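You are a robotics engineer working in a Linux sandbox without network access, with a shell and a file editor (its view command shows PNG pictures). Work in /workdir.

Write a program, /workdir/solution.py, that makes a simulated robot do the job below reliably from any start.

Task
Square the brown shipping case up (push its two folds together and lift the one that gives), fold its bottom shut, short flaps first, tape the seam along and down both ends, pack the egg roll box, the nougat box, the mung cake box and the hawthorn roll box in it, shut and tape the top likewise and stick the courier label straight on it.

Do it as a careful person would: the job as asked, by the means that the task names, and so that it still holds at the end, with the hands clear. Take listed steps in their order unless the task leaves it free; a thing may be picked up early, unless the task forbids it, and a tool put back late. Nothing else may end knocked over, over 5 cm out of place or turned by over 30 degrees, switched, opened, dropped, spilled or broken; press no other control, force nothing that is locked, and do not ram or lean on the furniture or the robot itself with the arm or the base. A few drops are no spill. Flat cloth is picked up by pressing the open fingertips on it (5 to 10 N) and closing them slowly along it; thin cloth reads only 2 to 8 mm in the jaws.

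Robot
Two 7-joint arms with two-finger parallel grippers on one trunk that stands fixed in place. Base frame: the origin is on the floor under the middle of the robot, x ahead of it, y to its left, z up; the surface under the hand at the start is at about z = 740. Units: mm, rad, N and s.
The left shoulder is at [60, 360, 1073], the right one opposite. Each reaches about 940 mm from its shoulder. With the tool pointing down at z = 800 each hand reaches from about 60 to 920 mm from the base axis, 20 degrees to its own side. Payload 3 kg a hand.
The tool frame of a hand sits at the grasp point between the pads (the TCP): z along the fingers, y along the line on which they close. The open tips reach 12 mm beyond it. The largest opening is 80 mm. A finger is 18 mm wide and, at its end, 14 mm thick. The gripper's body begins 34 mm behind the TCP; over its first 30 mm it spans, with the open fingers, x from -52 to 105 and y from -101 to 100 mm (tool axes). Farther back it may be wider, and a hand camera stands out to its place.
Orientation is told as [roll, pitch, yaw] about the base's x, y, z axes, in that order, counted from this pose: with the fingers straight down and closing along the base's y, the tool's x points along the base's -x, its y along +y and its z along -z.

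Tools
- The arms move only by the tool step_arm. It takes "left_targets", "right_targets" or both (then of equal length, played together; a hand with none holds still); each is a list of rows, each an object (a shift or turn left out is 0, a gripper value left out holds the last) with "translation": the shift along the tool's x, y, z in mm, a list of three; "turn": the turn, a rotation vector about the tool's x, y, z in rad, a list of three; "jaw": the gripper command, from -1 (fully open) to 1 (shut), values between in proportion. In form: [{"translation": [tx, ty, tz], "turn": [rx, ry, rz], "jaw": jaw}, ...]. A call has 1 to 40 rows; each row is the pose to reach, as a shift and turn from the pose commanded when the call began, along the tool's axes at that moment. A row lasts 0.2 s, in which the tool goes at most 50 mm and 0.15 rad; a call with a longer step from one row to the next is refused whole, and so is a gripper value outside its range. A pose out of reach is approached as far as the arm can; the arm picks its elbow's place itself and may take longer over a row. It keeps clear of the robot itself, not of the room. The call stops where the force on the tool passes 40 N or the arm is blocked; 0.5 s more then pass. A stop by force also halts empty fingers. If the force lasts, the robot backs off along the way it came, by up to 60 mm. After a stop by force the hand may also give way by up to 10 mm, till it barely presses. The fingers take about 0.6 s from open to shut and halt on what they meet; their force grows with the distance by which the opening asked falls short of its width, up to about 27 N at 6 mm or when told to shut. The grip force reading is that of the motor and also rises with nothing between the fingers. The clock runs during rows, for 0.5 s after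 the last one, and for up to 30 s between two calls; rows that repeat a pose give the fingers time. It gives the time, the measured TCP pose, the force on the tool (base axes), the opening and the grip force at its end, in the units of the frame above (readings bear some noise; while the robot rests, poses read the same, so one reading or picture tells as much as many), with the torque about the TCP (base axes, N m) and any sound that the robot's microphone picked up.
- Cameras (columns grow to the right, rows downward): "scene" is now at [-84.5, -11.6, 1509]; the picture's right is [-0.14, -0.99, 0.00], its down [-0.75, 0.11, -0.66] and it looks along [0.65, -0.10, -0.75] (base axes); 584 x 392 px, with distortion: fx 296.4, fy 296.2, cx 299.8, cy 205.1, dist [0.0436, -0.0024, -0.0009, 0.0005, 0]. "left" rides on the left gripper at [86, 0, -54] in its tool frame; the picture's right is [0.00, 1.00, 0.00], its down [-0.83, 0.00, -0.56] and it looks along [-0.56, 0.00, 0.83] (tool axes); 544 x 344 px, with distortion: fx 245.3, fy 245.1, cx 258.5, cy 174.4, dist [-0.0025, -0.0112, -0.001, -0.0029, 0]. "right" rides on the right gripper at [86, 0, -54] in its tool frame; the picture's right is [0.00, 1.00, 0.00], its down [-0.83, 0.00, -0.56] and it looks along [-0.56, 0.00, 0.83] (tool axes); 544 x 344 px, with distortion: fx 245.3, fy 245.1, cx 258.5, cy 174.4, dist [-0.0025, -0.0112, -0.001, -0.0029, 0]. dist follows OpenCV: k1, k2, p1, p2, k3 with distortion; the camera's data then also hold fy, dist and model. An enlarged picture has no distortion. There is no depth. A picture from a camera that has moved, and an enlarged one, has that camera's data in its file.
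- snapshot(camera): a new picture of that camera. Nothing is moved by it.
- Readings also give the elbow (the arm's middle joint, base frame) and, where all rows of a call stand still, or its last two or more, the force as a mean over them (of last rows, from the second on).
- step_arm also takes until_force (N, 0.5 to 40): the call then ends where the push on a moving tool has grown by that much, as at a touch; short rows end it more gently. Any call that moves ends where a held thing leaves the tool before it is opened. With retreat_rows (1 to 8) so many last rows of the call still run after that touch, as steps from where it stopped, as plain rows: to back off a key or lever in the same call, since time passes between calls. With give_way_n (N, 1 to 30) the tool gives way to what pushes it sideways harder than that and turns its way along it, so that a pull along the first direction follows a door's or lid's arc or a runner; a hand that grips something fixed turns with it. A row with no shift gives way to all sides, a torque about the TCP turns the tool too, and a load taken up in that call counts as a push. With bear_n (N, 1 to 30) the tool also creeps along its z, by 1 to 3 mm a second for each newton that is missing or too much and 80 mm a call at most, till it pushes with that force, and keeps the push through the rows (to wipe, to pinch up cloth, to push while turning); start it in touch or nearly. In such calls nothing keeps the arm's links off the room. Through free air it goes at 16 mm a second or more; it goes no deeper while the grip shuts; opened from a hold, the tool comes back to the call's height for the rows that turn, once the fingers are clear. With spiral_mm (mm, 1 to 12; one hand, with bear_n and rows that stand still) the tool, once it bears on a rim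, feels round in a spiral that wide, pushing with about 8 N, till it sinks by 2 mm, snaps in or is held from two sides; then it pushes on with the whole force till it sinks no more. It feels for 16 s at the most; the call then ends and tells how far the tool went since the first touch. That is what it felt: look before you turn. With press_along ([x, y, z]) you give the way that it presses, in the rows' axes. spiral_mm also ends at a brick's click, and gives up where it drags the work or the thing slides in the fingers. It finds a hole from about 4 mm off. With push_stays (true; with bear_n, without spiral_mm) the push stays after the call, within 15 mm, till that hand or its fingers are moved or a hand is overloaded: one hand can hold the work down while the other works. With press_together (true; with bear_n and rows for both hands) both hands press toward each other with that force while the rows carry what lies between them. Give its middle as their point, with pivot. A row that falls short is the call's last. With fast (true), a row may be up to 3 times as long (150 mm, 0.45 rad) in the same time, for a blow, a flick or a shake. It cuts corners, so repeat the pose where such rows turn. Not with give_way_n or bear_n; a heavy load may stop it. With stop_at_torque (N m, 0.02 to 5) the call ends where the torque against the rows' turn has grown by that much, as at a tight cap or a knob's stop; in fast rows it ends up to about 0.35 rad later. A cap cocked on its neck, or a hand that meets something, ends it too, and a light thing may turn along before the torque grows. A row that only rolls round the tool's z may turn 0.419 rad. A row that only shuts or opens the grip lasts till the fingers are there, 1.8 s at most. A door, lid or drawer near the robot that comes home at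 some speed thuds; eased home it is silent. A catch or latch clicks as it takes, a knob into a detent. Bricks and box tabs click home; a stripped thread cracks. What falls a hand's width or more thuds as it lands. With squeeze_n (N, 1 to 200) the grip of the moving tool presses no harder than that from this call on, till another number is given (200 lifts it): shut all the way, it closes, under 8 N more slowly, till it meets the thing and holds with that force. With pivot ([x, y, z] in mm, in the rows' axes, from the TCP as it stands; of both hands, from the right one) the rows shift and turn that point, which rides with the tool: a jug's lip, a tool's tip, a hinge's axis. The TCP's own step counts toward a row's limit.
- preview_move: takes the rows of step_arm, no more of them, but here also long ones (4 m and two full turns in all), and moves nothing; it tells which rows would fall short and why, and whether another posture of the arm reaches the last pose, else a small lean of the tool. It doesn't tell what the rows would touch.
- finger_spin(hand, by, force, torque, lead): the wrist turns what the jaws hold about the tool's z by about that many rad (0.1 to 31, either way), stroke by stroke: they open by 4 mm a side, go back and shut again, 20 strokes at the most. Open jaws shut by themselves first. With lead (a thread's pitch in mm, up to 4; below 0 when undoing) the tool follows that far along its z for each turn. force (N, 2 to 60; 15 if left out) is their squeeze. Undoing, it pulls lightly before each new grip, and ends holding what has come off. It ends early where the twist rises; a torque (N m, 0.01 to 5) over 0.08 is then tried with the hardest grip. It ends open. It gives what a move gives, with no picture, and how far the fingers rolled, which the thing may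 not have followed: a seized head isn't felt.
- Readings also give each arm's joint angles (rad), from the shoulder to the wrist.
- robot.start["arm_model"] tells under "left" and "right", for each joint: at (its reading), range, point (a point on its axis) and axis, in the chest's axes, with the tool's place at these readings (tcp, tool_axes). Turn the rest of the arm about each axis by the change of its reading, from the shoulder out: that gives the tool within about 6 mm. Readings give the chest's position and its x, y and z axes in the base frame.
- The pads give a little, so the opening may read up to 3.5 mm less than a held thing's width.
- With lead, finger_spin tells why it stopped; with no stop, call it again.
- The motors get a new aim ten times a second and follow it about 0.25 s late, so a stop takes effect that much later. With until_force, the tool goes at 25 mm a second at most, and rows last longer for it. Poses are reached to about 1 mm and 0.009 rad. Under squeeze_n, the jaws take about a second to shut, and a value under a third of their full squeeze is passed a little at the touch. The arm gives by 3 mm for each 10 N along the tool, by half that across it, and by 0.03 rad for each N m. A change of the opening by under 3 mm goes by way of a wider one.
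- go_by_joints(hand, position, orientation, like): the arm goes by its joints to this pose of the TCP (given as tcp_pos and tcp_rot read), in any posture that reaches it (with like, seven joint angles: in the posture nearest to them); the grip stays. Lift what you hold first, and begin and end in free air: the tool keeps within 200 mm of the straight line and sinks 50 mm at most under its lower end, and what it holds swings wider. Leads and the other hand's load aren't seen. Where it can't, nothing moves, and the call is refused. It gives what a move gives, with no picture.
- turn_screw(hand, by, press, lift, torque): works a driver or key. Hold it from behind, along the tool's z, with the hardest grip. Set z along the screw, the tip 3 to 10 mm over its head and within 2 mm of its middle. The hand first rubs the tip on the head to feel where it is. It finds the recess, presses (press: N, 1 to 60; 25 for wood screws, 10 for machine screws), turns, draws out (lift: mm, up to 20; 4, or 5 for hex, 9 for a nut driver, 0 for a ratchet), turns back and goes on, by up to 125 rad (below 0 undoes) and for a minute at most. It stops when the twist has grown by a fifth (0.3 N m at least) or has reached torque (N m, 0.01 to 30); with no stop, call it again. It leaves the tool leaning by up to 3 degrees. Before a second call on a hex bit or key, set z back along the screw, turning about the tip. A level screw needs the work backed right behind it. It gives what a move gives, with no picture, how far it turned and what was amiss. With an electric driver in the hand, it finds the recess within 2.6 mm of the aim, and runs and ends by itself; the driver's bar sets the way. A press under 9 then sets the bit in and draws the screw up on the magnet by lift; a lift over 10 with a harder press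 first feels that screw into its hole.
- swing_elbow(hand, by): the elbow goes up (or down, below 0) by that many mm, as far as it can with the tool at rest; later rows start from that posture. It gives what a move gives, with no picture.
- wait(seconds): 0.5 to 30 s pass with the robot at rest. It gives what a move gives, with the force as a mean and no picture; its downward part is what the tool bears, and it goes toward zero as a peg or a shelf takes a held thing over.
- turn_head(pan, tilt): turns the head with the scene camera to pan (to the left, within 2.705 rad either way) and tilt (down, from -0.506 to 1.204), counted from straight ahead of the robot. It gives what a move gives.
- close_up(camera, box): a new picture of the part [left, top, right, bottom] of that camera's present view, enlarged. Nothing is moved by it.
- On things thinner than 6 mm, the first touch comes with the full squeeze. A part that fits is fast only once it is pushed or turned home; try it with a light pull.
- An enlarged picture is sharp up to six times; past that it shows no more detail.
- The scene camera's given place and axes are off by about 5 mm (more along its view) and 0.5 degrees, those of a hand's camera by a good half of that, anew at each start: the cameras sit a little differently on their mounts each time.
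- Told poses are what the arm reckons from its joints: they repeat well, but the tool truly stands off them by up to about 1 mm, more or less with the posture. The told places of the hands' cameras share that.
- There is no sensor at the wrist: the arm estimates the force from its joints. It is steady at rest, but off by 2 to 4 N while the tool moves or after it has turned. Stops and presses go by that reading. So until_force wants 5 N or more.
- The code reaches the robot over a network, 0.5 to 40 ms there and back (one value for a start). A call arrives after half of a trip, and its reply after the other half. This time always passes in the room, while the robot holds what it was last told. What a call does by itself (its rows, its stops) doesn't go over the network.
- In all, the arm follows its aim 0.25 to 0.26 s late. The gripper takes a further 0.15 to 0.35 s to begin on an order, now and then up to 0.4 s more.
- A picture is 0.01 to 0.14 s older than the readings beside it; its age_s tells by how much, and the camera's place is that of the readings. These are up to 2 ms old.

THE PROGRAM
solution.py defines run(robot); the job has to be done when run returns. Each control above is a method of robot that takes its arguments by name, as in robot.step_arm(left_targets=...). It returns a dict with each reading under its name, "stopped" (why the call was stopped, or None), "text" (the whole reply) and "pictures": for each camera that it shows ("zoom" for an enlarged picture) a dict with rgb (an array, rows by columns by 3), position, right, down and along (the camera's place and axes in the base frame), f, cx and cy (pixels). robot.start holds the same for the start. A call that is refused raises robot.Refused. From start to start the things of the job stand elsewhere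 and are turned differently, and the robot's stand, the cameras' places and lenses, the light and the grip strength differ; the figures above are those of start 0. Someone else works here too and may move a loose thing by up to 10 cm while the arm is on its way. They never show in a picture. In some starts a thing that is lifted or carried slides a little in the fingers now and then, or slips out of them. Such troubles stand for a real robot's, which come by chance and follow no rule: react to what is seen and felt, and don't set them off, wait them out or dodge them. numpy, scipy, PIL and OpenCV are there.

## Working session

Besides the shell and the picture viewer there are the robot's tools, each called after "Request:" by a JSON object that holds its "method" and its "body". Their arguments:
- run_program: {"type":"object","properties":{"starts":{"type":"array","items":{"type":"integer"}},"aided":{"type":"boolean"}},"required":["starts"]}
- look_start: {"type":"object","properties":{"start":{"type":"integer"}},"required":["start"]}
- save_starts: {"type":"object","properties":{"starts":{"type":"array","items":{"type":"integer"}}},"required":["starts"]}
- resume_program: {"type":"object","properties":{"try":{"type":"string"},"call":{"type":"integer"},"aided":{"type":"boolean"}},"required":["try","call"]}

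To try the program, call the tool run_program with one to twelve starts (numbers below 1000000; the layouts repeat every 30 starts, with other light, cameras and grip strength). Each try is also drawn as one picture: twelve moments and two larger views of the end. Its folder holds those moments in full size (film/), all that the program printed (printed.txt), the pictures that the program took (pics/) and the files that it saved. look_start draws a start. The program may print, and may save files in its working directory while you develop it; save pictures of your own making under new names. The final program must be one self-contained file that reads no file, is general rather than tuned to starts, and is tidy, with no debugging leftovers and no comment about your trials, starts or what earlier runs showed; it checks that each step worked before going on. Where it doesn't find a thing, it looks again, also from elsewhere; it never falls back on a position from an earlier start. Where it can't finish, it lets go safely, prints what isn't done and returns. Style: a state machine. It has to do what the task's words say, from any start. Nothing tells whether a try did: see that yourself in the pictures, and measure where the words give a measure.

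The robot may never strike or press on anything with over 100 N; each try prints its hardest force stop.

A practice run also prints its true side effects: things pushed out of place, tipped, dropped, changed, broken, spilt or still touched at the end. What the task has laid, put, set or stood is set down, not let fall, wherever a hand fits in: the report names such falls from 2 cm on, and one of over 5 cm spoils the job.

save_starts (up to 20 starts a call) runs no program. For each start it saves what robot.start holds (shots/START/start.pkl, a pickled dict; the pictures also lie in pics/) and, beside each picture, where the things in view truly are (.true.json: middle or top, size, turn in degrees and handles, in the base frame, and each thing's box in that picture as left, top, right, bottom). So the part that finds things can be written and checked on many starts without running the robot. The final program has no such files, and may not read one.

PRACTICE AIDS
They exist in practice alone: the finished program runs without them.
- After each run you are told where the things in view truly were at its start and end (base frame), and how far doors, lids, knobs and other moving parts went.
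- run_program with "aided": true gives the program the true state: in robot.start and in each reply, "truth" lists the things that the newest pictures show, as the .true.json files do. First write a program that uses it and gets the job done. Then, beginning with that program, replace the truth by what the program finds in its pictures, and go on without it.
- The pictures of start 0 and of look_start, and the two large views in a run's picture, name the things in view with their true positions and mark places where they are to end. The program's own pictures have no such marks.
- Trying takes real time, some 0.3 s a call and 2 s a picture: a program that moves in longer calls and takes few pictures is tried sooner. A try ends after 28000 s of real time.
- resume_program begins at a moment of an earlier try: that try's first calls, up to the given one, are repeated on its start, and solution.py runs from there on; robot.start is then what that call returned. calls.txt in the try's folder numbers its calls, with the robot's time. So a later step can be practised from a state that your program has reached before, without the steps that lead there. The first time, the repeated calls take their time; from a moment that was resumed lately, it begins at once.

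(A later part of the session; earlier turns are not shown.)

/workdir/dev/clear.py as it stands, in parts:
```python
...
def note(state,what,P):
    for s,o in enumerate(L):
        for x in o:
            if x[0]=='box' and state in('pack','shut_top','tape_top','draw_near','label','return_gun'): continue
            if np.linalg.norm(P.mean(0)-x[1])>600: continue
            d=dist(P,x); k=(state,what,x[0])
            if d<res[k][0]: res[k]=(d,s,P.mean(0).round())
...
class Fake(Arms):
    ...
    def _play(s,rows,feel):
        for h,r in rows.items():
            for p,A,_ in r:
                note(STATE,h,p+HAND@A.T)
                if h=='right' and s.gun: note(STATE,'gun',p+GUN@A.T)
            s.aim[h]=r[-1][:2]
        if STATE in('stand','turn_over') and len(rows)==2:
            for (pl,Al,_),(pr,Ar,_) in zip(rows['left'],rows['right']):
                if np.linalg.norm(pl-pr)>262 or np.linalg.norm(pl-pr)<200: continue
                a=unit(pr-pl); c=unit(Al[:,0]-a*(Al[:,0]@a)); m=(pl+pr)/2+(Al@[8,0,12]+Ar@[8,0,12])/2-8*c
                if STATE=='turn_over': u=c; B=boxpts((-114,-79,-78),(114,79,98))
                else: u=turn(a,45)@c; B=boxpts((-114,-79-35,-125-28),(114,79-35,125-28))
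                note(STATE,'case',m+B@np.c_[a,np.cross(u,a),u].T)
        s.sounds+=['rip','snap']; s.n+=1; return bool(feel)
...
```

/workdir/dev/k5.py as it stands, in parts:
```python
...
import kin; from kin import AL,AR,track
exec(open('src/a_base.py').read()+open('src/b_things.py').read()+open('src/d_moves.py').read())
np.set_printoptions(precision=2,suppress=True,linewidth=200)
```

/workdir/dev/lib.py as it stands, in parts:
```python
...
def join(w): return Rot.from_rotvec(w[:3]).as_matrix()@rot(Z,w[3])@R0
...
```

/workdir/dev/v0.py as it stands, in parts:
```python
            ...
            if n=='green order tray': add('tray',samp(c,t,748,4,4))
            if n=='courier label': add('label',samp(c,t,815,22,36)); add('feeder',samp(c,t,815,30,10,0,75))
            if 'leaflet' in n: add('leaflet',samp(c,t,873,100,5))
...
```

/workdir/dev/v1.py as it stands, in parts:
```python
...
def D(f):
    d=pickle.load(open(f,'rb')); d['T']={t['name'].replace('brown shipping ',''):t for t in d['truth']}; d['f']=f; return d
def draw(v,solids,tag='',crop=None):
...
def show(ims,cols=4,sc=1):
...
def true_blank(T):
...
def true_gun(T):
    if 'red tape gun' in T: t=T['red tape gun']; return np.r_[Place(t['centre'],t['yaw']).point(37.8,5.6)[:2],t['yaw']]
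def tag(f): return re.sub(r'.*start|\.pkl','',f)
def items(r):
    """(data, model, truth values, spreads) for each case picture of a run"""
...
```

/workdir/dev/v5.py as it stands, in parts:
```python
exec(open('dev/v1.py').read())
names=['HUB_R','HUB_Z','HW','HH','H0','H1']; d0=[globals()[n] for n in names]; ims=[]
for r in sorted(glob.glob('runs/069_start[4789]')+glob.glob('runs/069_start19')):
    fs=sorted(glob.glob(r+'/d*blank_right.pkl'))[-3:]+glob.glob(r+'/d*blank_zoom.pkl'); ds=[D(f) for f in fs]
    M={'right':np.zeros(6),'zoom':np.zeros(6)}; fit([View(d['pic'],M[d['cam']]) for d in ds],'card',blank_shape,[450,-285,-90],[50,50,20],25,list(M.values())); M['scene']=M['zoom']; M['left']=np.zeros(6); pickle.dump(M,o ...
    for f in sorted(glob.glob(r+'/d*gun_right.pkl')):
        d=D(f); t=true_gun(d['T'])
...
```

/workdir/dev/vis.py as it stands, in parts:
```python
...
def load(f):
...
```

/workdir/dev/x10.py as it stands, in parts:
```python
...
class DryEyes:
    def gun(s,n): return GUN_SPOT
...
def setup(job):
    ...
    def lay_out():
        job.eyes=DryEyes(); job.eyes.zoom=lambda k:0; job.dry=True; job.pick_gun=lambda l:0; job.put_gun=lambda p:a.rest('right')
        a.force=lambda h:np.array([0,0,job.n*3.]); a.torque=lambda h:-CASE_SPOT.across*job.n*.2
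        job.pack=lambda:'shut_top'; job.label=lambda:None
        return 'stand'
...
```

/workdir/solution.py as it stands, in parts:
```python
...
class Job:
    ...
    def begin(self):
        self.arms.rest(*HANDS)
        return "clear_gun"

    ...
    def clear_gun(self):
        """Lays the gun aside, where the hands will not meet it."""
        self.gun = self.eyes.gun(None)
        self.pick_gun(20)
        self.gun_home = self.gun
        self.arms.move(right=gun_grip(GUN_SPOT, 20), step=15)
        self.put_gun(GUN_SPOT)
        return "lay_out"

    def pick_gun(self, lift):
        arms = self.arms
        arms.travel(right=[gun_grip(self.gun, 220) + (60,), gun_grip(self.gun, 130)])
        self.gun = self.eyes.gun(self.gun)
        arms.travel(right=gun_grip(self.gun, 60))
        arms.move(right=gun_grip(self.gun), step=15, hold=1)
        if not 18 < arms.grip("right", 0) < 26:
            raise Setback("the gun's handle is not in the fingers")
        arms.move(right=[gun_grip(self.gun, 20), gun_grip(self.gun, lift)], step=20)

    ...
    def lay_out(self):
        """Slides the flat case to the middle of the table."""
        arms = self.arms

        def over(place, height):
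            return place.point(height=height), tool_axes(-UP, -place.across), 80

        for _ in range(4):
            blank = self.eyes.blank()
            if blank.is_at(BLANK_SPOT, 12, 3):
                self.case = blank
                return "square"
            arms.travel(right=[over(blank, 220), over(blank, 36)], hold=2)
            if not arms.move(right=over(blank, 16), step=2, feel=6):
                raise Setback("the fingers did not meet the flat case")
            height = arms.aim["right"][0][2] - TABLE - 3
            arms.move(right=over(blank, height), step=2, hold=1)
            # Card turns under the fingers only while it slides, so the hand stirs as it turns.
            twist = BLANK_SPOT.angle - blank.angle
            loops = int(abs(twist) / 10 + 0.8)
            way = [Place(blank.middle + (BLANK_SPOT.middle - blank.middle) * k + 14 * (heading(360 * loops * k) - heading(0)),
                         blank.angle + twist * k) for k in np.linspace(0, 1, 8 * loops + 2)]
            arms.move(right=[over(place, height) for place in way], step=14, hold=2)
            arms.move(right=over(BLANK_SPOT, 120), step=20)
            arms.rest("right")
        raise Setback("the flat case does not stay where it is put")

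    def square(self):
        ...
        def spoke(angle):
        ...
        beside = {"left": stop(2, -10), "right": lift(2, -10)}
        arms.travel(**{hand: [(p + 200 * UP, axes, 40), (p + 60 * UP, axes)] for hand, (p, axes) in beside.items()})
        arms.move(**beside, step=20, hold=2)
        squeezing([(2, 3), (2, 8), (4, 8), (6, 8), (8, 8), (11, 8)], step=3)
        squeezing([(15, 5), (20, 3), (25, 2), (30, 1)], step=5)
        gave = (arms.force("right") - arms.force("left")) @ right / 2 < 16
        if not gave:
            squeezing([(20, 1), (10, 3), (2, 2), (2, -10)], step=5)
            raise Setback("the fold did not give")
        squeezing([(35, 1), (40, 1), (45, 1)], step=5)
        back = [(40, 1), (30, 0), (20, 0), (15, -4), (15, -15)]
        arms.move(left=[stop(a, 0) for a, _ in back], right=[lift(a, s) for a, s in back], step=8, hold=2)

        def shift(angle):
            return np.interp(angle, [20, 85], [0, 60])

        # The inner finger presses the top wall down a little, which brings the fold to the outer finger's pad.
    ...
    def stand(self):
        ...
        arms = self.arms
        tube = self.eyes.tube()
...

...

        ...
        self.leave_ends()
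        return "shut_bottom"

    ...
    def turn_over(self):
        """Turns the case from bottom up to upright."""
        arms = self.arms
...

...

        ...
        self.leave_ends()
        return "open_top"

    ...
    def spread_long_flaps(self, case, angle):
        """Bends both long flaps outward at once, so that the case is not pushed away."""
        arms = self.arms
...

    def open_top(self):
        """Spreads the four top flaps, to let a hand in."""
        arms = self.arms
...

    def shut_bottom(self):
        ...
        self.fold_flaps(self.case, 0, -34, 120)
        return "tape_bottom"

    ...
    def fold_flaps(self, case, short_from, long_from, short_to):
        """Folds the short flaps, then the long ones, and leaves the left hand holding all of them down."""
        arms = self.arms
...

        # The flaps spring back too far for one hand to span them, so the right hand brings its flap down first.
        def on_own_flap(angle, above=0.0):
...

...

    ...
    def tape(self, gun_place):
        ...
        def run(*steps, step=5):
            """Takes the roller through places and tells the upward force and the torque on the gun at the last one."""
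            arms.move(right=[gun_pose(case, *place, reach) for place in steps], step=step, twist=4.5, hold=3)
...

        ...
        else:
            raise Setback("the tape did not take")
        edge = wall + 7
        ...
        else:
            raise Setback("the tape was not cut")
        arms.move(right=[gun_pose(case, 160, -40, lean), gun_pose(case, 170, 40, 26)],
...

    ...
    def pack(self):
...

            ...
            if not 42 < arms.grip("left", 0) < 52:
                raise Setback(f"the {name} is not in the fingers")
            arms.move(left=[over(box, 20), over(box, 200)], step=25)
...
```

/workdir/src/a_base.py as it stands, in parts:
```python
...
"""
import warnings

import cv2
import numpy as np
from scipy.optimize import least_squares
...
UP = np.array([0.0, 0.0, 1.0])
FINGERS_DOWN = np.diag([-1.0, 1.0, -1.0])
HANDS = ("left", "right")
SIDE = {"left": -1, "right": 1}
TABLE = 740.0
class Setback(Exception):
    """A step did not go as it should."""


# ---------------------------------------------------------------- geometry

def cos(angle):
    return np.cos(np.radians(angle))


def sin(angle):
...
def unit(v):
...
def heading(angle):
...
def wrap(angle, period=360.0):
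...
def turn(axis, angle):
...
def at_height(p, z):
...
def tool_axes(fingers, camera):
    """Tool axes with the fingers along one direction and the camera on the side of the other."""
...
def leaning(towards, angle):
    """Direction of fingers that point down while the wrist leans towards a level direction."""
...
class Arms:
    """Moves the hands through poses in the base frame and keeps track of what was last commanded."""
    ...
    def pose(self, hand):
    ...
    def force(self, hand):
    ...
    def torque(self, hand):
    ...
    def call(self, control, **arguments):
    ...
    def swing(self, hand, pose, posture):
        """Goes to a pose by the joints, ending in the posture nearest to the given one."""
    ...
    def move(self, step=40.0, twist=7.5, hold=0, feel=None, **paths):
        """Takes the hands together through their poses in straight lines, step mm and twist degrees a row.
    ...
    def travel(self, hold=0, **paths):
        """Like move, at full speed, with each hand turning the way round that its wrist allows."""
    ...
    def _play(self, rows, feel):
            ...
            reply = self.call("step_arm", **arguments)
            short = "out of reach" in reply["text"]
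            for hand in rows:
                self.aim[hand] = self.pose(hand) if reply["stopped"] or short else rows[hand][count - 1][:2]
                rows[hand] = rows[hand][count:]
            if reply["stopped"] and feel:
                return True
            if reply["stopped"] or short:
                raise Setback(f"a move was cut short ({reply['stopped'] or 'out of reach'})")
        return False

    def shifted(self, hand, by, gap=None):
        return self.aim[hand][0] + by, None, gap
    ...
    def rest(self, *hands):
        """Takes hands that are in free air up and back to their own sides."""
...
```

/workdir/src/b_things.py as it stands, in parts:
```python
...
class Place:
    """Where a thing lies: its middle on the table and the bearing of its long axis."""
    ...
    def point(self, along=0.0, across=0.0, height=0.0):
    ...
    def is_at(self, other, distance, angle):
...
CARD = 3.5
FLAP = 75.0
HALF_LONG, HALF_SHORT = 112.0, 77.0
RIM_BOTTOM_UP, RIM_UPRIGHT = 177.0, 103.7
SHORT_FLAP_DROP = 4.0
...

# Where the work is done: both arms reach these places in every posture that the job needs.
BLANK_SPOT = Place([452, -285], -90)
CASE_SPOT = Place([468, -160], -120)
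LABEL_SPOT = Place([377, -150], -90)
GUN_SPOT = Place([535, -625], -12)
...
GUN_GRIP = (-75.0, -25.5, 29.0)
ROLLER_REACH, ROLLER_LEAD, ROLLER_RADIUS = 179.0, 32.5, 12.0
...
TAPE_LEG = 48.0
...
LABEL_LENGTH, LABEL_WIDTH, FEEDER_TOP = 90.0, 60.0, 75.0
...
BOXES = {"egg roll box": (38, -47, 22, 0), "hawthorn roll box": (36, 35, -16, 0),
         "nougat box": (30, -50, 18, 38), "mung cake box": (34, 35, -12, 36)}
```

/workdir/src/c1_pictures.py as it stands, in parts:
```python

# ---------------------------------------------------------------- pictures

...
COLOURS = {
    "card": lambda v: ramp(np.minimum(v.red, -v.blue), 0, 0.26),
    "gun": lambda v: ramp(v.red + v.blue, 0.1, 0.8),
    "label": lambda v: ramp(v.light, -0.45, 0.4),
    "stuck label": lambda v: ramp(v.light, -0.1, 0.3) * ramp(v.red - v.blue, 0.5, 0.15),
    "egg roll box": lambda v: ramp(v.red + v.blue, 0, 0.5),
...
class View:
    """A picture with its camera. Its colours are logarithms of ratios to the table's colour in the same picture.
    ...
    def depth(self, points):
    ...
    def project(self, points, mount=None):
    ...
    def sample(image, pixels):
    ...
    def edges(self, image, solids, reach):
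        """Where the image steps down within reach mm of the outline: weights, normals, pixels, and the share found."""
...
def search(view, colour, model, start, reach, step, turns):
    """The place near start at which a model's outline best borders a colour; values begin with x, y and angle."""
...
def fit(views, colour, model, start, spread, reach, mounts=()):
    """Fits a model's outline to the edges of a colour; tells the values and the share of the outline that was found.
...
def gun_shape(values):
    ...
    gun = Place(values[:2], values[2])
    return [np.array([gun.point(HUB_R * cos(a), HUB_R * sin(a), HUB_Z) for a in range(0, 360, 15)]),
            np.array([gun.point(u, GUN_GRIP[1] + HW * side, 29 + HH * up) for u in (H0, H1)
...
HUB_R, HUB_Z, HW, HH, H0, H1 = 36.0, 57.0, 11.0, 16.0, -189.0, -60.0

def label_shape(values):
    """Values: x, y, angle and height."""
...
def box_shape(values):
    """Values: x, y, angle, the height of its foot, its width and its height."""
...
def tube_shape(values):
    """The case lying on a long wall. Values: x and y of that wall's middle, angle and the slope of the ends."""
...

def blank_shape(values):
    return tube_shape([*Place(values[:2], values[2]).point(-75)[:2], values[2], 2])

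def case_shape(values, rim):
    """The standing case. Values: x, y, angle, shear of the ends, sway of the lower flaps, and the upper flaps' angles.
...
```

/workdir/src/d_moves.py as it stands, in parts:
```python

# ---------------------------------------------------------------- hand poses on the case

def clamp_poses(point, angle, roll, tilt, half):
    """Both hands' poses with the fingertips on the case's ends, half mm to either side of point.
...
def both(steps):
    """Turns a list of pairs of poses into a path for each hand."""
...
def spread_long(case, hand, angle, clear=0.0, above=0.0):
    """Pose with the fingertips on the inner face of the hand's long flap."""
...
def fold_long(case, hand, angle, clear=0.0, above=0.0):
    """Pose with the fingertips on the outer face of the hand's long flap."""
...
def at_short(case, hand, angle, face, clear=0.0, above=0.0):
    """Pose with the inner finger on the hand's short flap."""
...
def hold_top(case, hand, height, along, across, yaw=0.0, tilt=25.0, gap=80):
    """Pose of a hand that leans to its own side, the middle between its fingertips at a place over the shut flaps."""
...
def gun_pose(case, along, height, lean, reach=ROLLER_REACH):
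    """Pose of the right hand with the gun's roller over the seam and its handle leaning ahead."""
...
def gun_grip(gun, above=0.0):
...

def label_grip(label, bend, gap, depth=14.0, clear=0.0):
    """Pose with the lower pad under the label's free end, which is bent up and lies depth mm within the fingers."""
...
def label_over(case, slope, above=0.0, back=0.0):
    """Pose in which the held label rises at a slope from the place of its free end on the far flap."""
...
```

View /tmp/a.png

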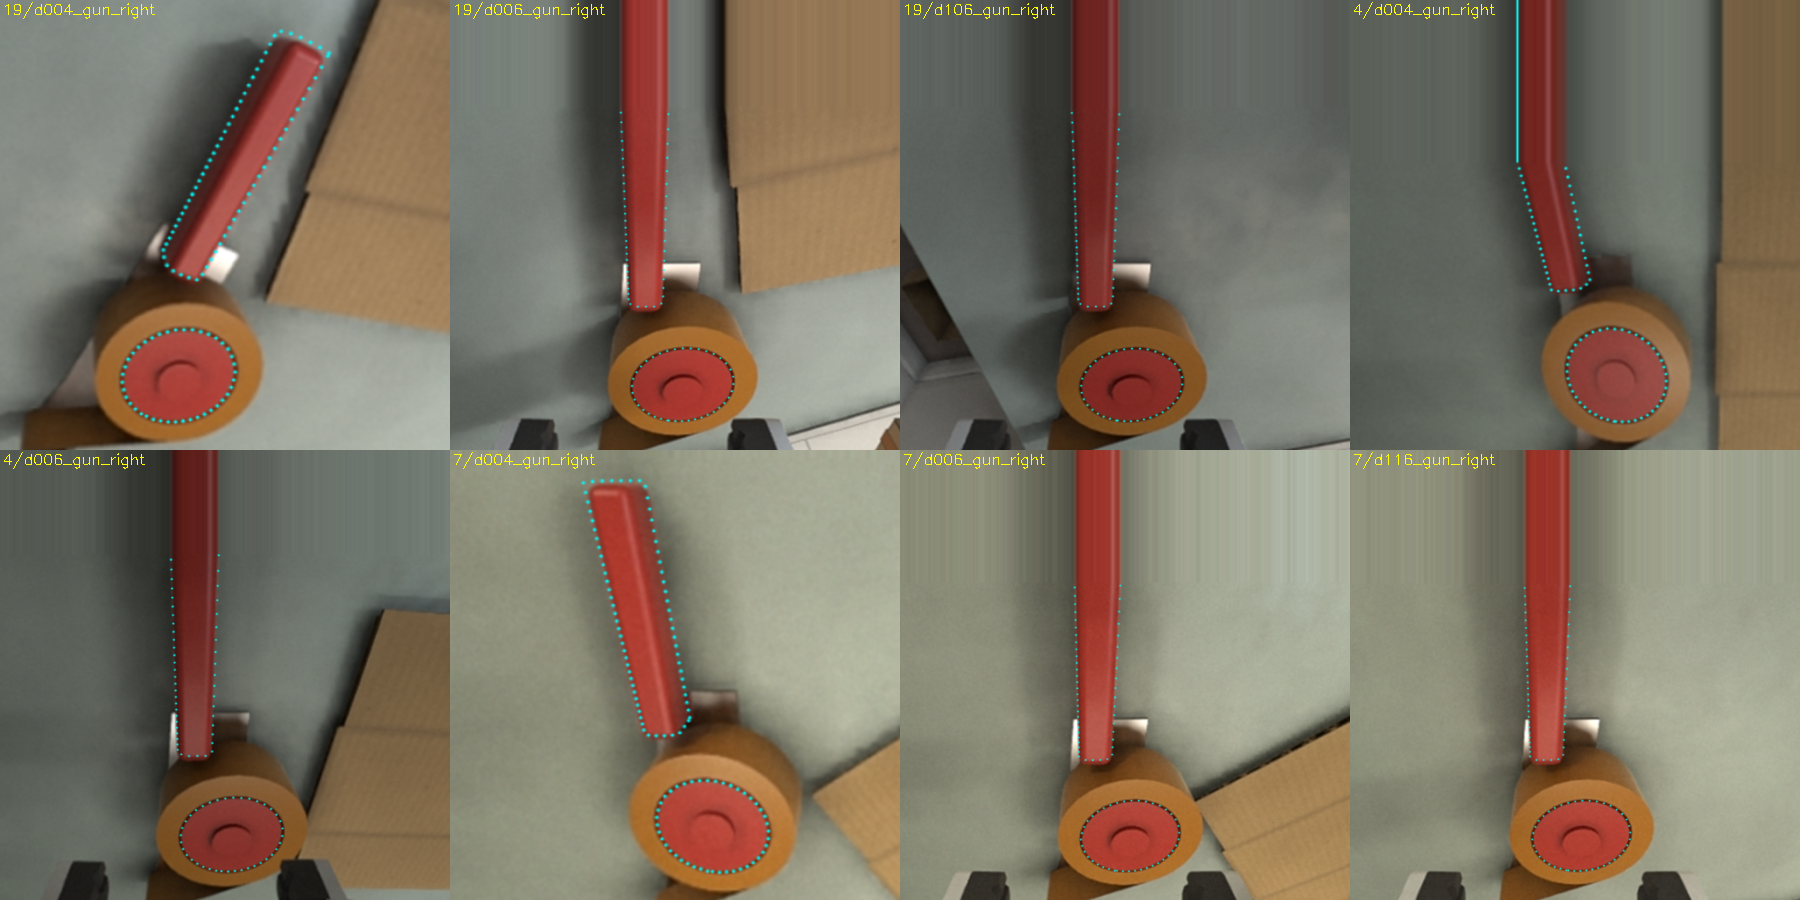

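```bash
cd /workdir && python3 - <<'E'
s=open('src/c1_pictures.py').read()
old=s[s.index("    return [np.array([gun.point(HUB_R"):s.index("def label_shape")]
new='''    section = [(10.6 * side, 16 * up) for side in (-1, 1) for up in (-0.7, 0.7)] \\
        + [(6.4 * side, 16 * up) for side in (-1, 1) for up in (-1, 1)]
    return [np.array([gun.point(36 * cos(a), 36 * sin(a), 53) for a in range(0, 360, 15)]),
            np.array([gun.point(u, GUN_GRIP[1] + v, GUN_GRIP[2] + h) for u in (-186, -60) for v, h in section])]


'''
s=s.replace(old,new)
open('src/c1_pictures.py','w').write(s)
s=open('dev/v1.py').read().replace("point(37.8,5.6)","point(37.8,9.1)"); open('dev/v1.py','w').write(s)
E
cat > dev/v6.py <<'E'
exec(open('dev/v1.py').read())
ims=[]
for r in sorted(glob.glob('runs/069_start[4789]')+glob.glob('runs/069_start19')):
    M=pickle.load(open(r+'/mount.pk','rb')); o=[]
    for f in sorted(glob.glob(r+'/d*gun_right.pkl')):
        d=D(f); t=true_gun(d['T'])
        if t is not None: p,q=fit([View(d['pic'],M['right'])],'gun',gun_shape,t+[5,5,2],[30,30,15],12); o.append(f'{p-t}{q:.2f}')
    print(r,*o)
for f in sorted(glob.glob('runs/069_start8/d*box_left.pkl')):
    d=D(f); v=View(d['pic'],np.zeros(6))
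    for n,t in d['T'].items():
        if n in BOXES:
            t0=np.r_[t['centre'][:2],t['yaw']]; s=search(v,n,box_shape,[*(t0+[20,-20,7]),8,48,BOXES[n][0]],60,6,range(-30,31,10)); p,q=fit([v],n,box_shape,s,[20,20,15,4,.5,.5],8)
            print(tag(f),n,s[:3]-t0,p[:3]-t0,p[3:],'%.2f'%q); ims.append(draw(v,box_shape(p),n))
d=D('runs/069_start8/d337_label_right.pkl'); v=View(d['pic'],pickle.load(open('runs/069_start8/mount.pk','rb'))['right']); t=d['T']['courier label']; t0=np.r_[t['centre'][:2],t['yaw']+90]
s=search(v,'label',label_shape,[*(t0+[20,-20,7]),75],60,6,range(-30,31,10)); p,q=fit([v],'label',label_shape,s,[20,20,15,.5],8); print('label',p[:3]-t0,q); ims.append(draw(v,label_shape(p)))
sys.path.insert(0,'dev'); import vis
for k in range(20):
    T={}
    for f in glob.glob(f'shots/{k}/pics/*.true.json'):
        for t in json.load(open(f))['things']: T[t['name'].replace('brown shipping ','')]=t
    v=View(pickle.load(open(f'shots/{k}/start.pkl','rb'))['pictures']['scene'],np.zeros(6)); o=[]; t1=time.time()
    for n in BOXES:
        s=search(v,n,box_shape,[560,170,0,8,48,BOXES[n][0]],(300,300),10,range(0,180,15)); p,q=fit([v],n,box_shape,s,[20,20,15,.5,.5,.5],10)
        e=p[:3]-np.r_[T[n]['centre'][:2],T[n]['yaw']] if n in T else np.zeros(3); o.append(f'{n[:3]} {np.hypot(*e[:2]):3.0f} {wrap(e[2],180):3.0f} {q:.2f}')
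    t=T['courier label']; s=search(v,'label',label_shape,[730,-100,0,75],(170,220),10,range(-45,46,15)); p,q=fit([v],'label',label_shape,s,[20,20,15,.5],10); e=p[:3]-np.r_[t['centre'][:2],t['yaw']+90]; o.append(f'lab {np.hypot(*e[:2]):3.0f} {e[2]:3.0f} {q:.2f}')
    s=search(v,'gun',gun_shape,[540,-520,-10],(200,220),10,range(-42,43,7)); p,q=fit([v],'gun',gun_shape,s,[30,30,15],12); t=true_gun(T); e=p-(p if t is None else t); o.append(f'gun {np.hypot(*e[:2]):3.0f} {e[2]:3.0f} {q:.2f}')
    s=search(v,'card',blank_shape,[500,-200,-90],(220,250),15,range(-88,90,8)); p,q=fit([v],'card',blank_shape,s,[50,50,20],20); t=true_blank(T); e=p-(p if t is None else t); o.append(f'blank {np.hypot(*e[:2]):3.0f} {e[2]:3.0f} {q:.2f}')
    print(f'{k:2}',' | '.join(o),'%.1f'%(time.time()-t1))
show(ims[:12],4,.8)
E
python3 dev/v6.py
```

```text
runs/069_start19 [-1.4 -0.7  0.7]0.96 [-1.2 -0.1  0.7]1.00 [-1.4 -0.7  0.2]1.00
runs/069_start4 [ 0.5 -0.4  0.9]1.00 [-0.3 -0.1  0.6]1.00
runs/069_start7 [-2.6  0.1  0.7]0.94 [-1.8  0.5  0.6]1.00 [-1.6  0.7  0.7]1.00
runs/069_start8 [-0.2  1.2  1. ]0.94 [-0.3  2.   0.7]1.00 [-0.8  2.1  0.5]1.00 [-0.2  1.5  0.5]1.00
runs/069_start9 [-2.2  0.5  0.6]1.00 [-1.5 -0.4  0.3]1.00 [-1.1  0.   0.1]1.00
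8/d194_box_left egg roll box [-4. -2. -3.] [ 1.1 -1.9 -0.6] [ 7.5 48.4 38. ] 0.89
8/d194_box_left nougat box [ 2. -2. -3.] [ 2.5 -4.7 -0.2] [ 5.  48.1 30. ] 0.82
8/d194_box_left mung cake box [ 2. -2. -3.] [ 3.8 -3.1 -0.3] [ 1.  47.6 33.9] 0.97
8/d194_box_left hawthorn roll box [ 2. -2. -3.] [ 3.7 -1.3 -1.1] [ 5.7 47.9 35.9] 0.85
8/d206_box_left egg roll box [-40. -80. -23.] [-40. -80. -23.] [ 8. 48. 38.] 0.00
8/d206_box_left nougat box [ 2. -2. -3.] [-0.6 -4.7 -0.4] [ 5.2 48.3 29.8] 1.00
8/d206_box_left mung cake box [ 2. -2. -3.] [ 2.5 -1.4 -1.2] [ 9.4 48.1 34.1] 0.75
8/d206_box_left hawthorn roll box [-4. -2. -3.] [ 0.3 -3.1 -0.6] [ 6.7 48.4 35.9] 0.96
8/d218_box_left egg roll box [-40. -80. -23.] [-40. -80. -23.] [ 8. 48. 38.] 0.00
8/d218_box_left nougat box [ 2. -2. -3.] [ 0.9 -5.4 -0.6] [ 5.8 48.6 29.9] 1.00
8/d218_box_left mung cake box [ 38. -32.  -3.] [ 39.9 -31.7   0. ] [ 8. 48. 34.] 0.41
8/d218_box_left hawthorn roll box [-40. -80. -23.] [-40. -80. -23.] [ 8. 48. 36.] 0.00
8/d230_box_left egg roll box [-40. -80. -23.] [-40. -80. -23.] [ 8. 48. 38.] 0.00
8/d230_box_left nougat box [-40. -80. -23.] [-40. -80. -23.] [ 8. 48. 30.] 0.00
8/d230_box_left mung cake box [ 2. -2. -3.] [ 2.9 -1.  -0.3] [11.2 48.2 34.1] 0.79
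8/d230_box_left hawthorn roll box [-40. -80. -23.] [-40. -80. -23.] [ 8. 48. 36.] 0.00
label [-0.5  0.6  0.4] 1.0
 0 egg  14  -0 0.91 | haw  10   3 0.87 | nou  11   1 0.92 | mun   8   2 0.95 | lab   7   0 1.00 | gun   0   0 1.00 | blank   4  -1 0.99 1.9
 1 egg  12   2 0.97 | haw  12   1 0.87 | nou  11   1 0.93 | mun   8   1 0.98 | lab  11   1 1.00 | gun  11   1 1.00 | blank  11   0 0.99 1.9
 2 egg  20   3 1.00 | haw  11  14 0.81 | nou  15   8 0.73 | mun  14  -0 0.85 | lab  10  -1 1.00 | gun   6  -0 1.00 | blank   0   0 0.95 2.0
 3 egg   8   0 1.00 | haw   5   5 0.92 | nou   8  -1 1.00 | mun   7   3 0.95 | lab   9   0 1.00 | gun   0   0 1.00 | blank   8  -0 0.99 2.0
 4 egg  10   2 0.95 | haw  11   2 0.84 | nou  11   0 0.95 | mun  15   4 0.83 | lab  10   1 1.00 | gun  10   0 0.98 | blank  12  -1 1.00 1.9
 5 egg  23  -0 1.00 | haw  15  -2 0.90 | nou  19  -1 0.96 | mun  16   2 0.95 | lab  15  -0 1.00 | gun   0   0 0.98 | blank  12  -0 0.99 1.9
 6 egg  20  -1 0.73 | haw   7  -1 0.95 | nou  20   2 0.68 | mun   6  -1 0.93 | lab   9  -0 1.00 | gun   0   0 1.00 | blank   0   0 0.99 1.9
 7 egg   5   6 1.00 | haw   3  -2 0.87 | nou   8   9 0.83 | mun   2   5 0.79 | lab   8  -0 1.00 | gun   8   1 1.00 | blank   4   0 0.98 2.0
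 8 egg   5   1 0.97 | haw   8  -6 0.67 | nou   7  -1 0.89 | mun  18  11 0.70 | lab   5   1 1.00 | gun  12   1 1.00 | blank  10   1 0.96 2.0
 9 egg   6   3 0.95 | haw   5  -0 0.87 | nou   3   1 0.85 | mun   2   8 0.89 | lab   4   1 1.00 | gun   4   1 0.99 | blank   1  -0 0.98 1.9
10 egg  33  -2 0.97 | haw  20   1 1.00 | nou  32   2 0.91 | mun  22   4 0.97 | lab  18   1 1.00 | gun   0   0 0.97 | blank   0   0 0.99 2.0
11 egg  20  -3 0.98 | haw  12  -0 0.98 | nou  20   0 0.96 | mun  10   2 0.97 | lab  11   0 1.00 | gun  14   0 0.99 | blank   0   0 0.99 2.0
12 egg   7  -0 0.92 | haw   7   6 0.93 | nou   6   1 0.90 | mun   2  -5 0.88 | lab   5   1 1.00 | gun   0   0 1.00 | blank   3   0 0.92 2.0
13 egg   3  -1 0.97 | haw  13  -3 0.79 | nou   4  14 0.75 | mun   5   7 0.82 | lab   6   0 1.00 | gun   0   0 1.00 | blank   6   0 0.92 1.8
14 egg   6  -1 0.95 | haw   4  -5 0.81 | nou   7  -3 0.93 | mun  11   4 0.92 | lab   6   1 1.00 | gun   0   0 1.00 | blank   0   0 1.00 2.1
15 egg  19   2 0.92 | haw  19   4 0.87 | nou  17  -0 0.92 | mun  18   6 0.95 | lab  16  -1 1.00 | gun   0   0 0.99 | blank  13  -0 0.99 1.7
16 egg  10  -2 1.00 | haw  12   1 0.95 | nou  12  -1 0.95 | mun  10   3 1.00 | lab  17   0 1.00 | gun   0   0 0.97 | blank  18  -1 0.99 2.0
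17 egg   5   5 0.90 | haw  17   2 0.70 | nou   5   2 0.93 | mun   6   1 0.77 | lab   6   0 1.00 | gun   0   0 0.98 | blank   4   0 0.99 1.6
18 egg  12  -0 0.89 | haw  12   7 0.92 | nou  10   1 0.88 | mun   7  -1 0.95 | lab  10   0 0.98 | gun   0   0 1.00 | blank   7  -1 0.99 1.4
19 egg   9   2 0.95 | haw  13   1 0.75 | nou   9   1 1.00 | mun  13   3 0.77 | lab  11  -1 1.00 | gun  14   1 1.00 | blank  14  -1 0.98 1.5
```

View /tmp/a.png

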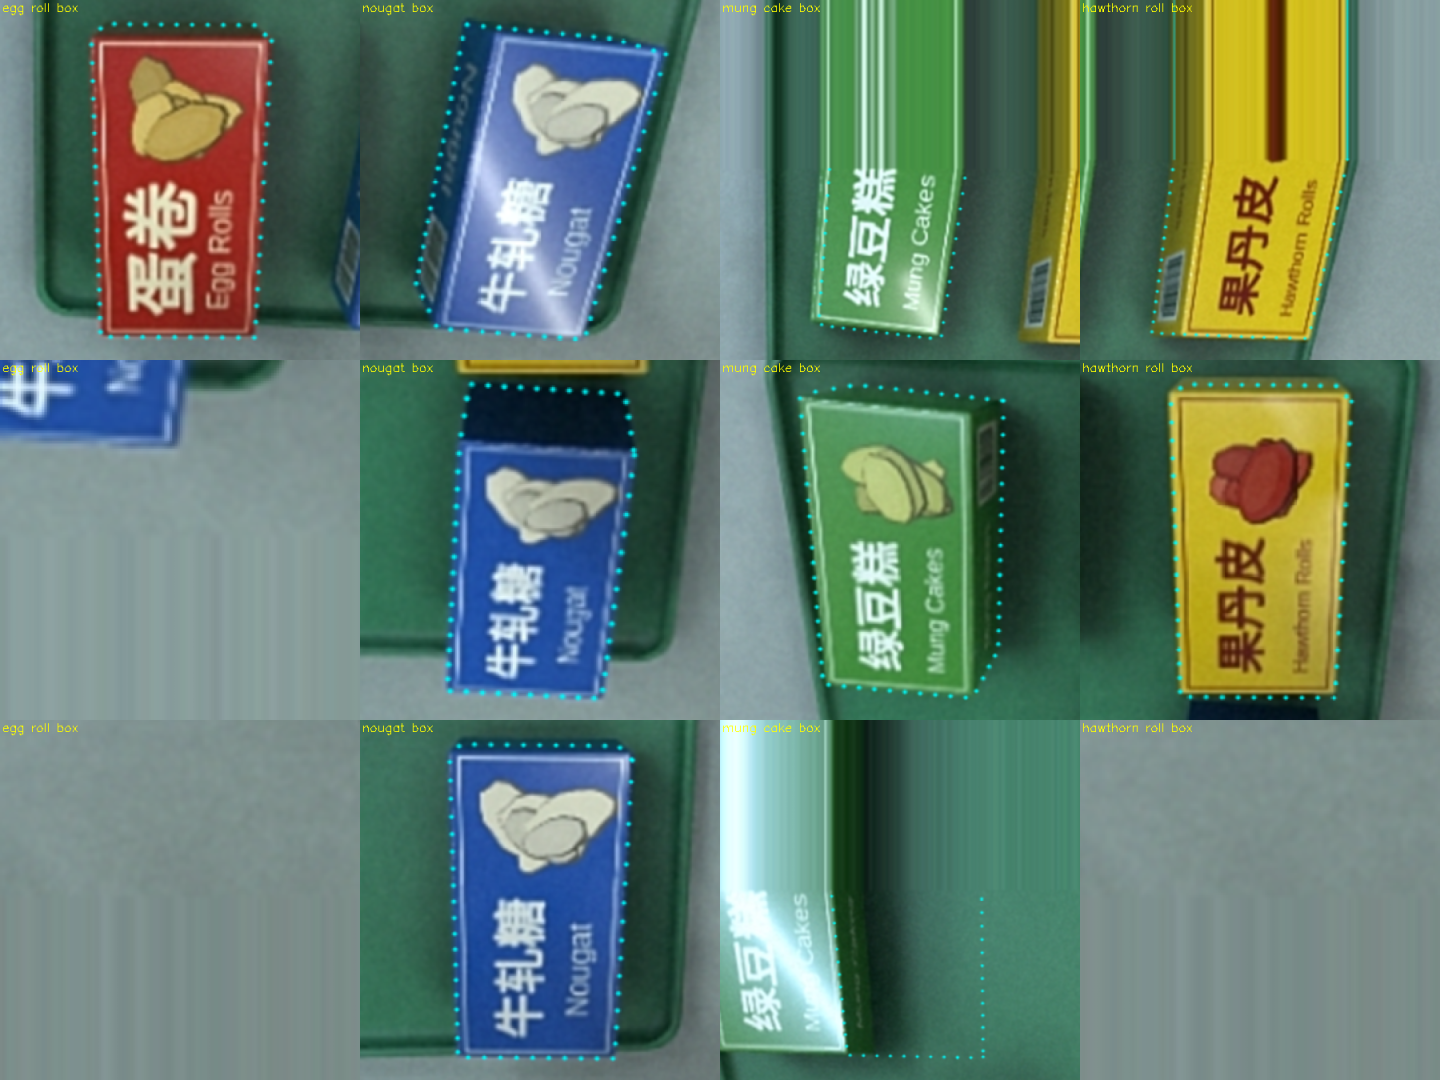

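```bash
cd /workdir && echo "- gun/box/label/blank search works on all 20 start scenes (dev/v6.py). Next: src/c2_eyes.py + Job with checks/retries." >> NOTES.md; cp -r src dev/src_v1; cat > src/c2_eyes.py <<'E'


# ---------------------------------------------------------------- eyes

class Eyes:
    """Finds the things of the job by fitting their outlines to pictures."""

    def __init__(self, arms):
        self.arms = arms
        self.mounts = {camera: np.zeros(6) for camera in ("scene", *HANDS)}
        self.calibrated = False
        self.overview = None

    def snapshot(self, camera):
        return View(self.arms.robot.snapshot(camera=camera)["pictures"][camera], self.mounts[camera])

    def close_up(self, point, width):
        """The part of the head's view that is about width mm wide around a point."""
        whole = self.overview = self.overview or self.snapshot("scene")
        half = np.minimum(np.array([1 / 2, 1 / 3]) * width * whole.picture["f"] / whole.depth(point), whole.size / 2 - 1)
        centre = np.clip(whole.project(point), half, whole.size - 1 - half)
        reply = self.arms.robot.close_up(camera="scene", box=[int(v) for v in (*(centre - half), *(centre + half))])
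        return View(reply["pictures"]["zoom"], self.mounts["scene"])

    def from_above(self, hand, point, towards, height, distance=170):
        """Takes a hand's camera to a height over the table, short of a point and looking towards it."""
        way = heading(towards)
        self.arms.travel(**{hand: (at_height(point, TABLE + height - 54) - (distance - 86) * way, tool_axes(-UP, -way), 80)})
        return self.snapshot(hand)

    def lookouts(self, hand, point, width, bearings):
        """Views of a part of the table: the head's, and for as long as more are wanted, a hand's from several sides."""
        yield self.close_up(point, width)
        for towards in bearings:
            view = self.from_above(hand, point, towards, 430)
            self.arms.rest(hand)
            yield view

    @staticmethod
    def find(views, colour, model, starts, spread, reach, step, turns, enough):
        """The best fit from several starts in the first view that shows enough of the outline, or None."""
        for view in views:
            fits = [fit([view], colour, model, search(view, colour, model, start, reach, step, turns), spread, 1.4 * step)
                    for start in starts]
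            values, share = max(fits, key=lambda result: result[1])
            if share >= enough:
                return values
        return None

    def calibrate(self, blank):
        """Learns how the three cameras truly sit from their views of the flat case."""
        views = [self.close_up(blank.middle, 750)]
        for hand, bearings in (("right", (0, 170)), ("left", (-20,))):
            views += [self.from_above(hand, blank.middle, towards, 360) for towards in bearings]
            self.arms.rest(hand)
        _, share = fit(views, "card", tube_shape, [*blank.point(-75)[:2], blank.angle, 2], [40, 40, 15, 0.1], 25,
                       list(self.mounts.values()))
        self.calibrated = share > 0.7
        if not self.calibrated:
            for mount in self.mounts.values():
                mount[:] = 0

    # ------------------------------------------------------------ the case

    def lying_case(self, slopes):
        """The flat or opened case, by the middle of the wall that it lies on, or None."""
        values = self.find(self.lookouts("right", np.array([490, -200, TABLE + 40]), 950, (0, 50)), "card", tube_shape,
                           [[490, -130, -90, slope] for slope in slopes], [40, 40, 15, 0.1 if slopes == [2] else 12],
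                           (220, 260), 15, range(-72, 73, 8), 0.75)
        return None if values is None else Place(values[:2], values[2], slope=values[3])

    def standing_case(self, rim, flaps, near, hands_free=True):
        """The standing case with its flaps at about one of the given sets of angles, or None."""
        point = near.point(height=rim / 2 + 20)
        views = self.lookouts("right", point, 750, (75, 30) if hands_free else ())
        values = self.find(views, "card", lambda v: case_shape(v, rim),
                           [[*near.middle[:2], near.angle, 0, 0, *angles] for angles in flaps],
                           [40, 40, 15, 2, 3] + [10] * 4, 135, 12, range(-40, 41, 8), 0.72)
        return None if values is None else Place(values[:2], values[2], rim=rim, flaps=values[5:])

    def held_case(self, case):
        """The case whose flaps the left hand holds down, seen past that hand by the right one, or None."""
        views = (self.from_above("right", CASE_SPOT.middle, towards, case.rim + 240, 270) for towards in (85, 100))
        values = self.find(views, "card", lambda v: case_shape(v, case.rim), [[*case.middle[:2], case.angle, 0, 0, *SHUT]],
                           [15, 15, 6, 2, 3] + [0.5] * 4, 16, 8, (-6, -3, 0, 3, 6), 0.5)
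        self.arms.rest("right")
        return None if values is None else Place(values[:2], values[2], rim=case.rim, flaps=np.array(SHUT))

    def is_taped(self, case):
        """Whether the shut flaps are redder to both sides of the seam, all along it, than farther out."""
        for view in self.lookouts("right", case.point(height=case.rim), 500, (60, 100)):
            def redness(across):
                strip = np.array([[case.point(a, b, case.rim + CARD / 2) for b in across] for a in range(-95, 96, 10)])
                return view.sample(view.red, view.project(strip)).mean(axis=1)

            bare = redness((-62, -56, 56, 62))
            if min(np.mean(redness((4 * side, 6 * side, 8 * side)) > bare + 0.04) for side in (-1, 1)) >= 0.75:
                return True
        return False

    # ------------------------------------------------------------ the gun, the boxes and the label

    def gun(self, near=None):
        """The gun; with near, as the right hand sees it from where it is."""
        if near:
            values = self.find([self.snapshot("right")], "gun", gun_shape, [[*near.middle[:2], near.angle]], [30, 30, 15],
                               48, 8, range(-18, 19, 6), 0.6)
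        else:
            values = self.find(self.lookouts("right", np.array([520, -520, TABLE]), 800, (0, -25, 20)), "gun", gun_shape,
                               [[540, -510, -10]], [30, 30, 15], (230, 260), 10, range(-70, 71, 7), 0.75)
        return None if values is None else Place(values[:2], values[2])

    def box(self, name, near=None):
        """A box that lies flat or on its side; with near, as the left hand sees it from where it is."""
        height = BOXES[name][0]
        sizes, spread = [(48, height), (height, 48)], [20, 20, 15, 5, 0.3, 0.3]
        if near:
            values = self.find([self.snapshot("left")], name, box_shape,
                               [[*near.middle[:2], near.angle, near.foot, *size] for size in sizes], spread,
                               42, 6, range(-20, 21, 10), 0.6)
        else:
            for centre, bearings in (([570, 190], (0, -30)), ([520, -100], (-20,))):
                values = self.find(self.lookouts("left", at_height(centre, TABLE), 800, bearings), name, box_shape,
                                   [[*centre, 0, 7, *size] for size in sizes], spread, 300, 10, range(0, 180, 15), 0.62)
                if values is not None:
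                    break
        return None if values is None else Place(values[:2], values[2], foot=values[3], width=values[4], height=values[5])

    def is_packed(self, name, case):
        """Whether the left hand, from above the case, sees the box's colour within the walls."""
        view = self.snapshot("left")
        grid = np.array([[case.point(a, b, 50) for a in range(-104, 105, 4)] for b in range(-68, 69, 4)])
        return (view.sample(COLOURS[name](view), view.project(grid)) > 0.5).sum() * 4 * 4 > 700

    def label(self, near=None):
        """The label on its feeder, pointing away from its free end; with near, as the right hand sees it."""
        if near:
            values = self.find([self.snapshot("right")], "label", label_shape, [[*near.middle[:2], near.angle, FEEDER_TOP]],
                               [20, 20, 15, 0.5], 36, 6, range(-20, 21, 10), 0.7)
        else:
            values = self.find(self.lookouts("right", np.array([730, -90, TABLE + FEEDER_TOP]), 750, (20, 50)), "label",
                               label_shape, [[730, -90, 0, FEEDER_TOP]], [20, 20, 15, 0.5], (210, 240), 10,
                               range(-60, 61, 15), 0.85)
        return None if values is None else Place(values[:2], values[2])

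    def stuck_label(self, case):
        """The label on top of the case, or None."""
        top = case.rim + CARD / 2
        values = self.find(self.lookouts("right", case.point(0, 38, top), 450, (30, 80)), "stuck label", label_shape,
                           [[*case.point(0, 20)[:2], case.angle, top]], [20, 20, 15, 0.5], 70, 7, range(-90, 90, 12), 0.7)
        return None if values is None else Place(values[:2], values[2])
E
python3 - <<'E'
s=open('src/c1_pictures.py').read()
old=s[s.index("def blank_shape"):s.index("def case_shape")]
s=s.replace(old,"")
open('src/c1_pictures.py','w').write(s)
open('dev/v1.py','a').write('''def blank_shape(values): return tube_shape([*Place(values[:2], values[2]).point(-75)[:2], values[2], 2])\n''')
s=open('src/b_things.py').read()
s=s.replace("""
# Where the work is done""","""
# Angles of the far, near, right and left flaps, inward from upright.
OPEN, SHUT = (0, 0, 0, 0), (90, 90, 90, 90)

# Where the work is done""").replace("[452, -285]","[452, -286]")
open('src/b_things.py','w').write(s)
s=open('src/a_base.py').read()
old=s[s.index("            short = \"out of reach\" in"):s.index("        return False\n\n    def shifted")]
new='''            short = "out of reach" in reply["text"]
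            missed = max(np.linalg.norm(self.pose(hand)[0] - rows[hand][count - 1][0]) for hand in rows)
            for hand in rows:
                self.aim[hand] = self.pose(hand) if reply["stopped"] or short else rows[hand][count - 1][:2]
                rows[hand] = rows[hand][count:]
            if reply["stopped"] and feel:
                return True
            if reply["stopped"] or short and missed > 8:
                raise Setback(f"a move was cut short ({reply['stopped'] or 'out of reach'})")
'''
s=s.replace(old,new)
s=s.replace('''    """A step did not go as it should."""
''','''    """A step did not go as it should."""


def need(result, complaint):
    """Passes on what was found or checked, or raises a setback."""
    if not result:
        raise Setback(complaint)
    return result
''')
open('src/a_base.py','w').write(s)
E
cat > src/e_job.py <<'E'


# ---------------------------------------------------------------- the job

class Job:
    """The state machine. Each state looks, does one step, checks it and returns the name of the next state."""

    # For each state: what it achieves, and the state to go on from after a setback.
    STATES = {
        "begin": ("taking the hands aside", "begin"),
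        "clear_gun": ("laying the tape gun aside", "clear_gun"),
        "lay_out": ("laying the flat case out", "lay_out"),
        "square": ("squaring the case", "lay_out"),
        "stand": ("standing the case bottom up", "stand"),
        "shut_bottom": ("folding the bottom shut", "shut_bottom"),
        "tape_bottom": ("taping the bottom", "shut_bottom"),
        "turn_over": ("turning the case upright", "turn_over"),
        "open_top": ("opening the top", "open_top"),
        "pack": ("packing the boxes", "pack"),
        "shut_top": ("folding the top shut", "shut_top"),
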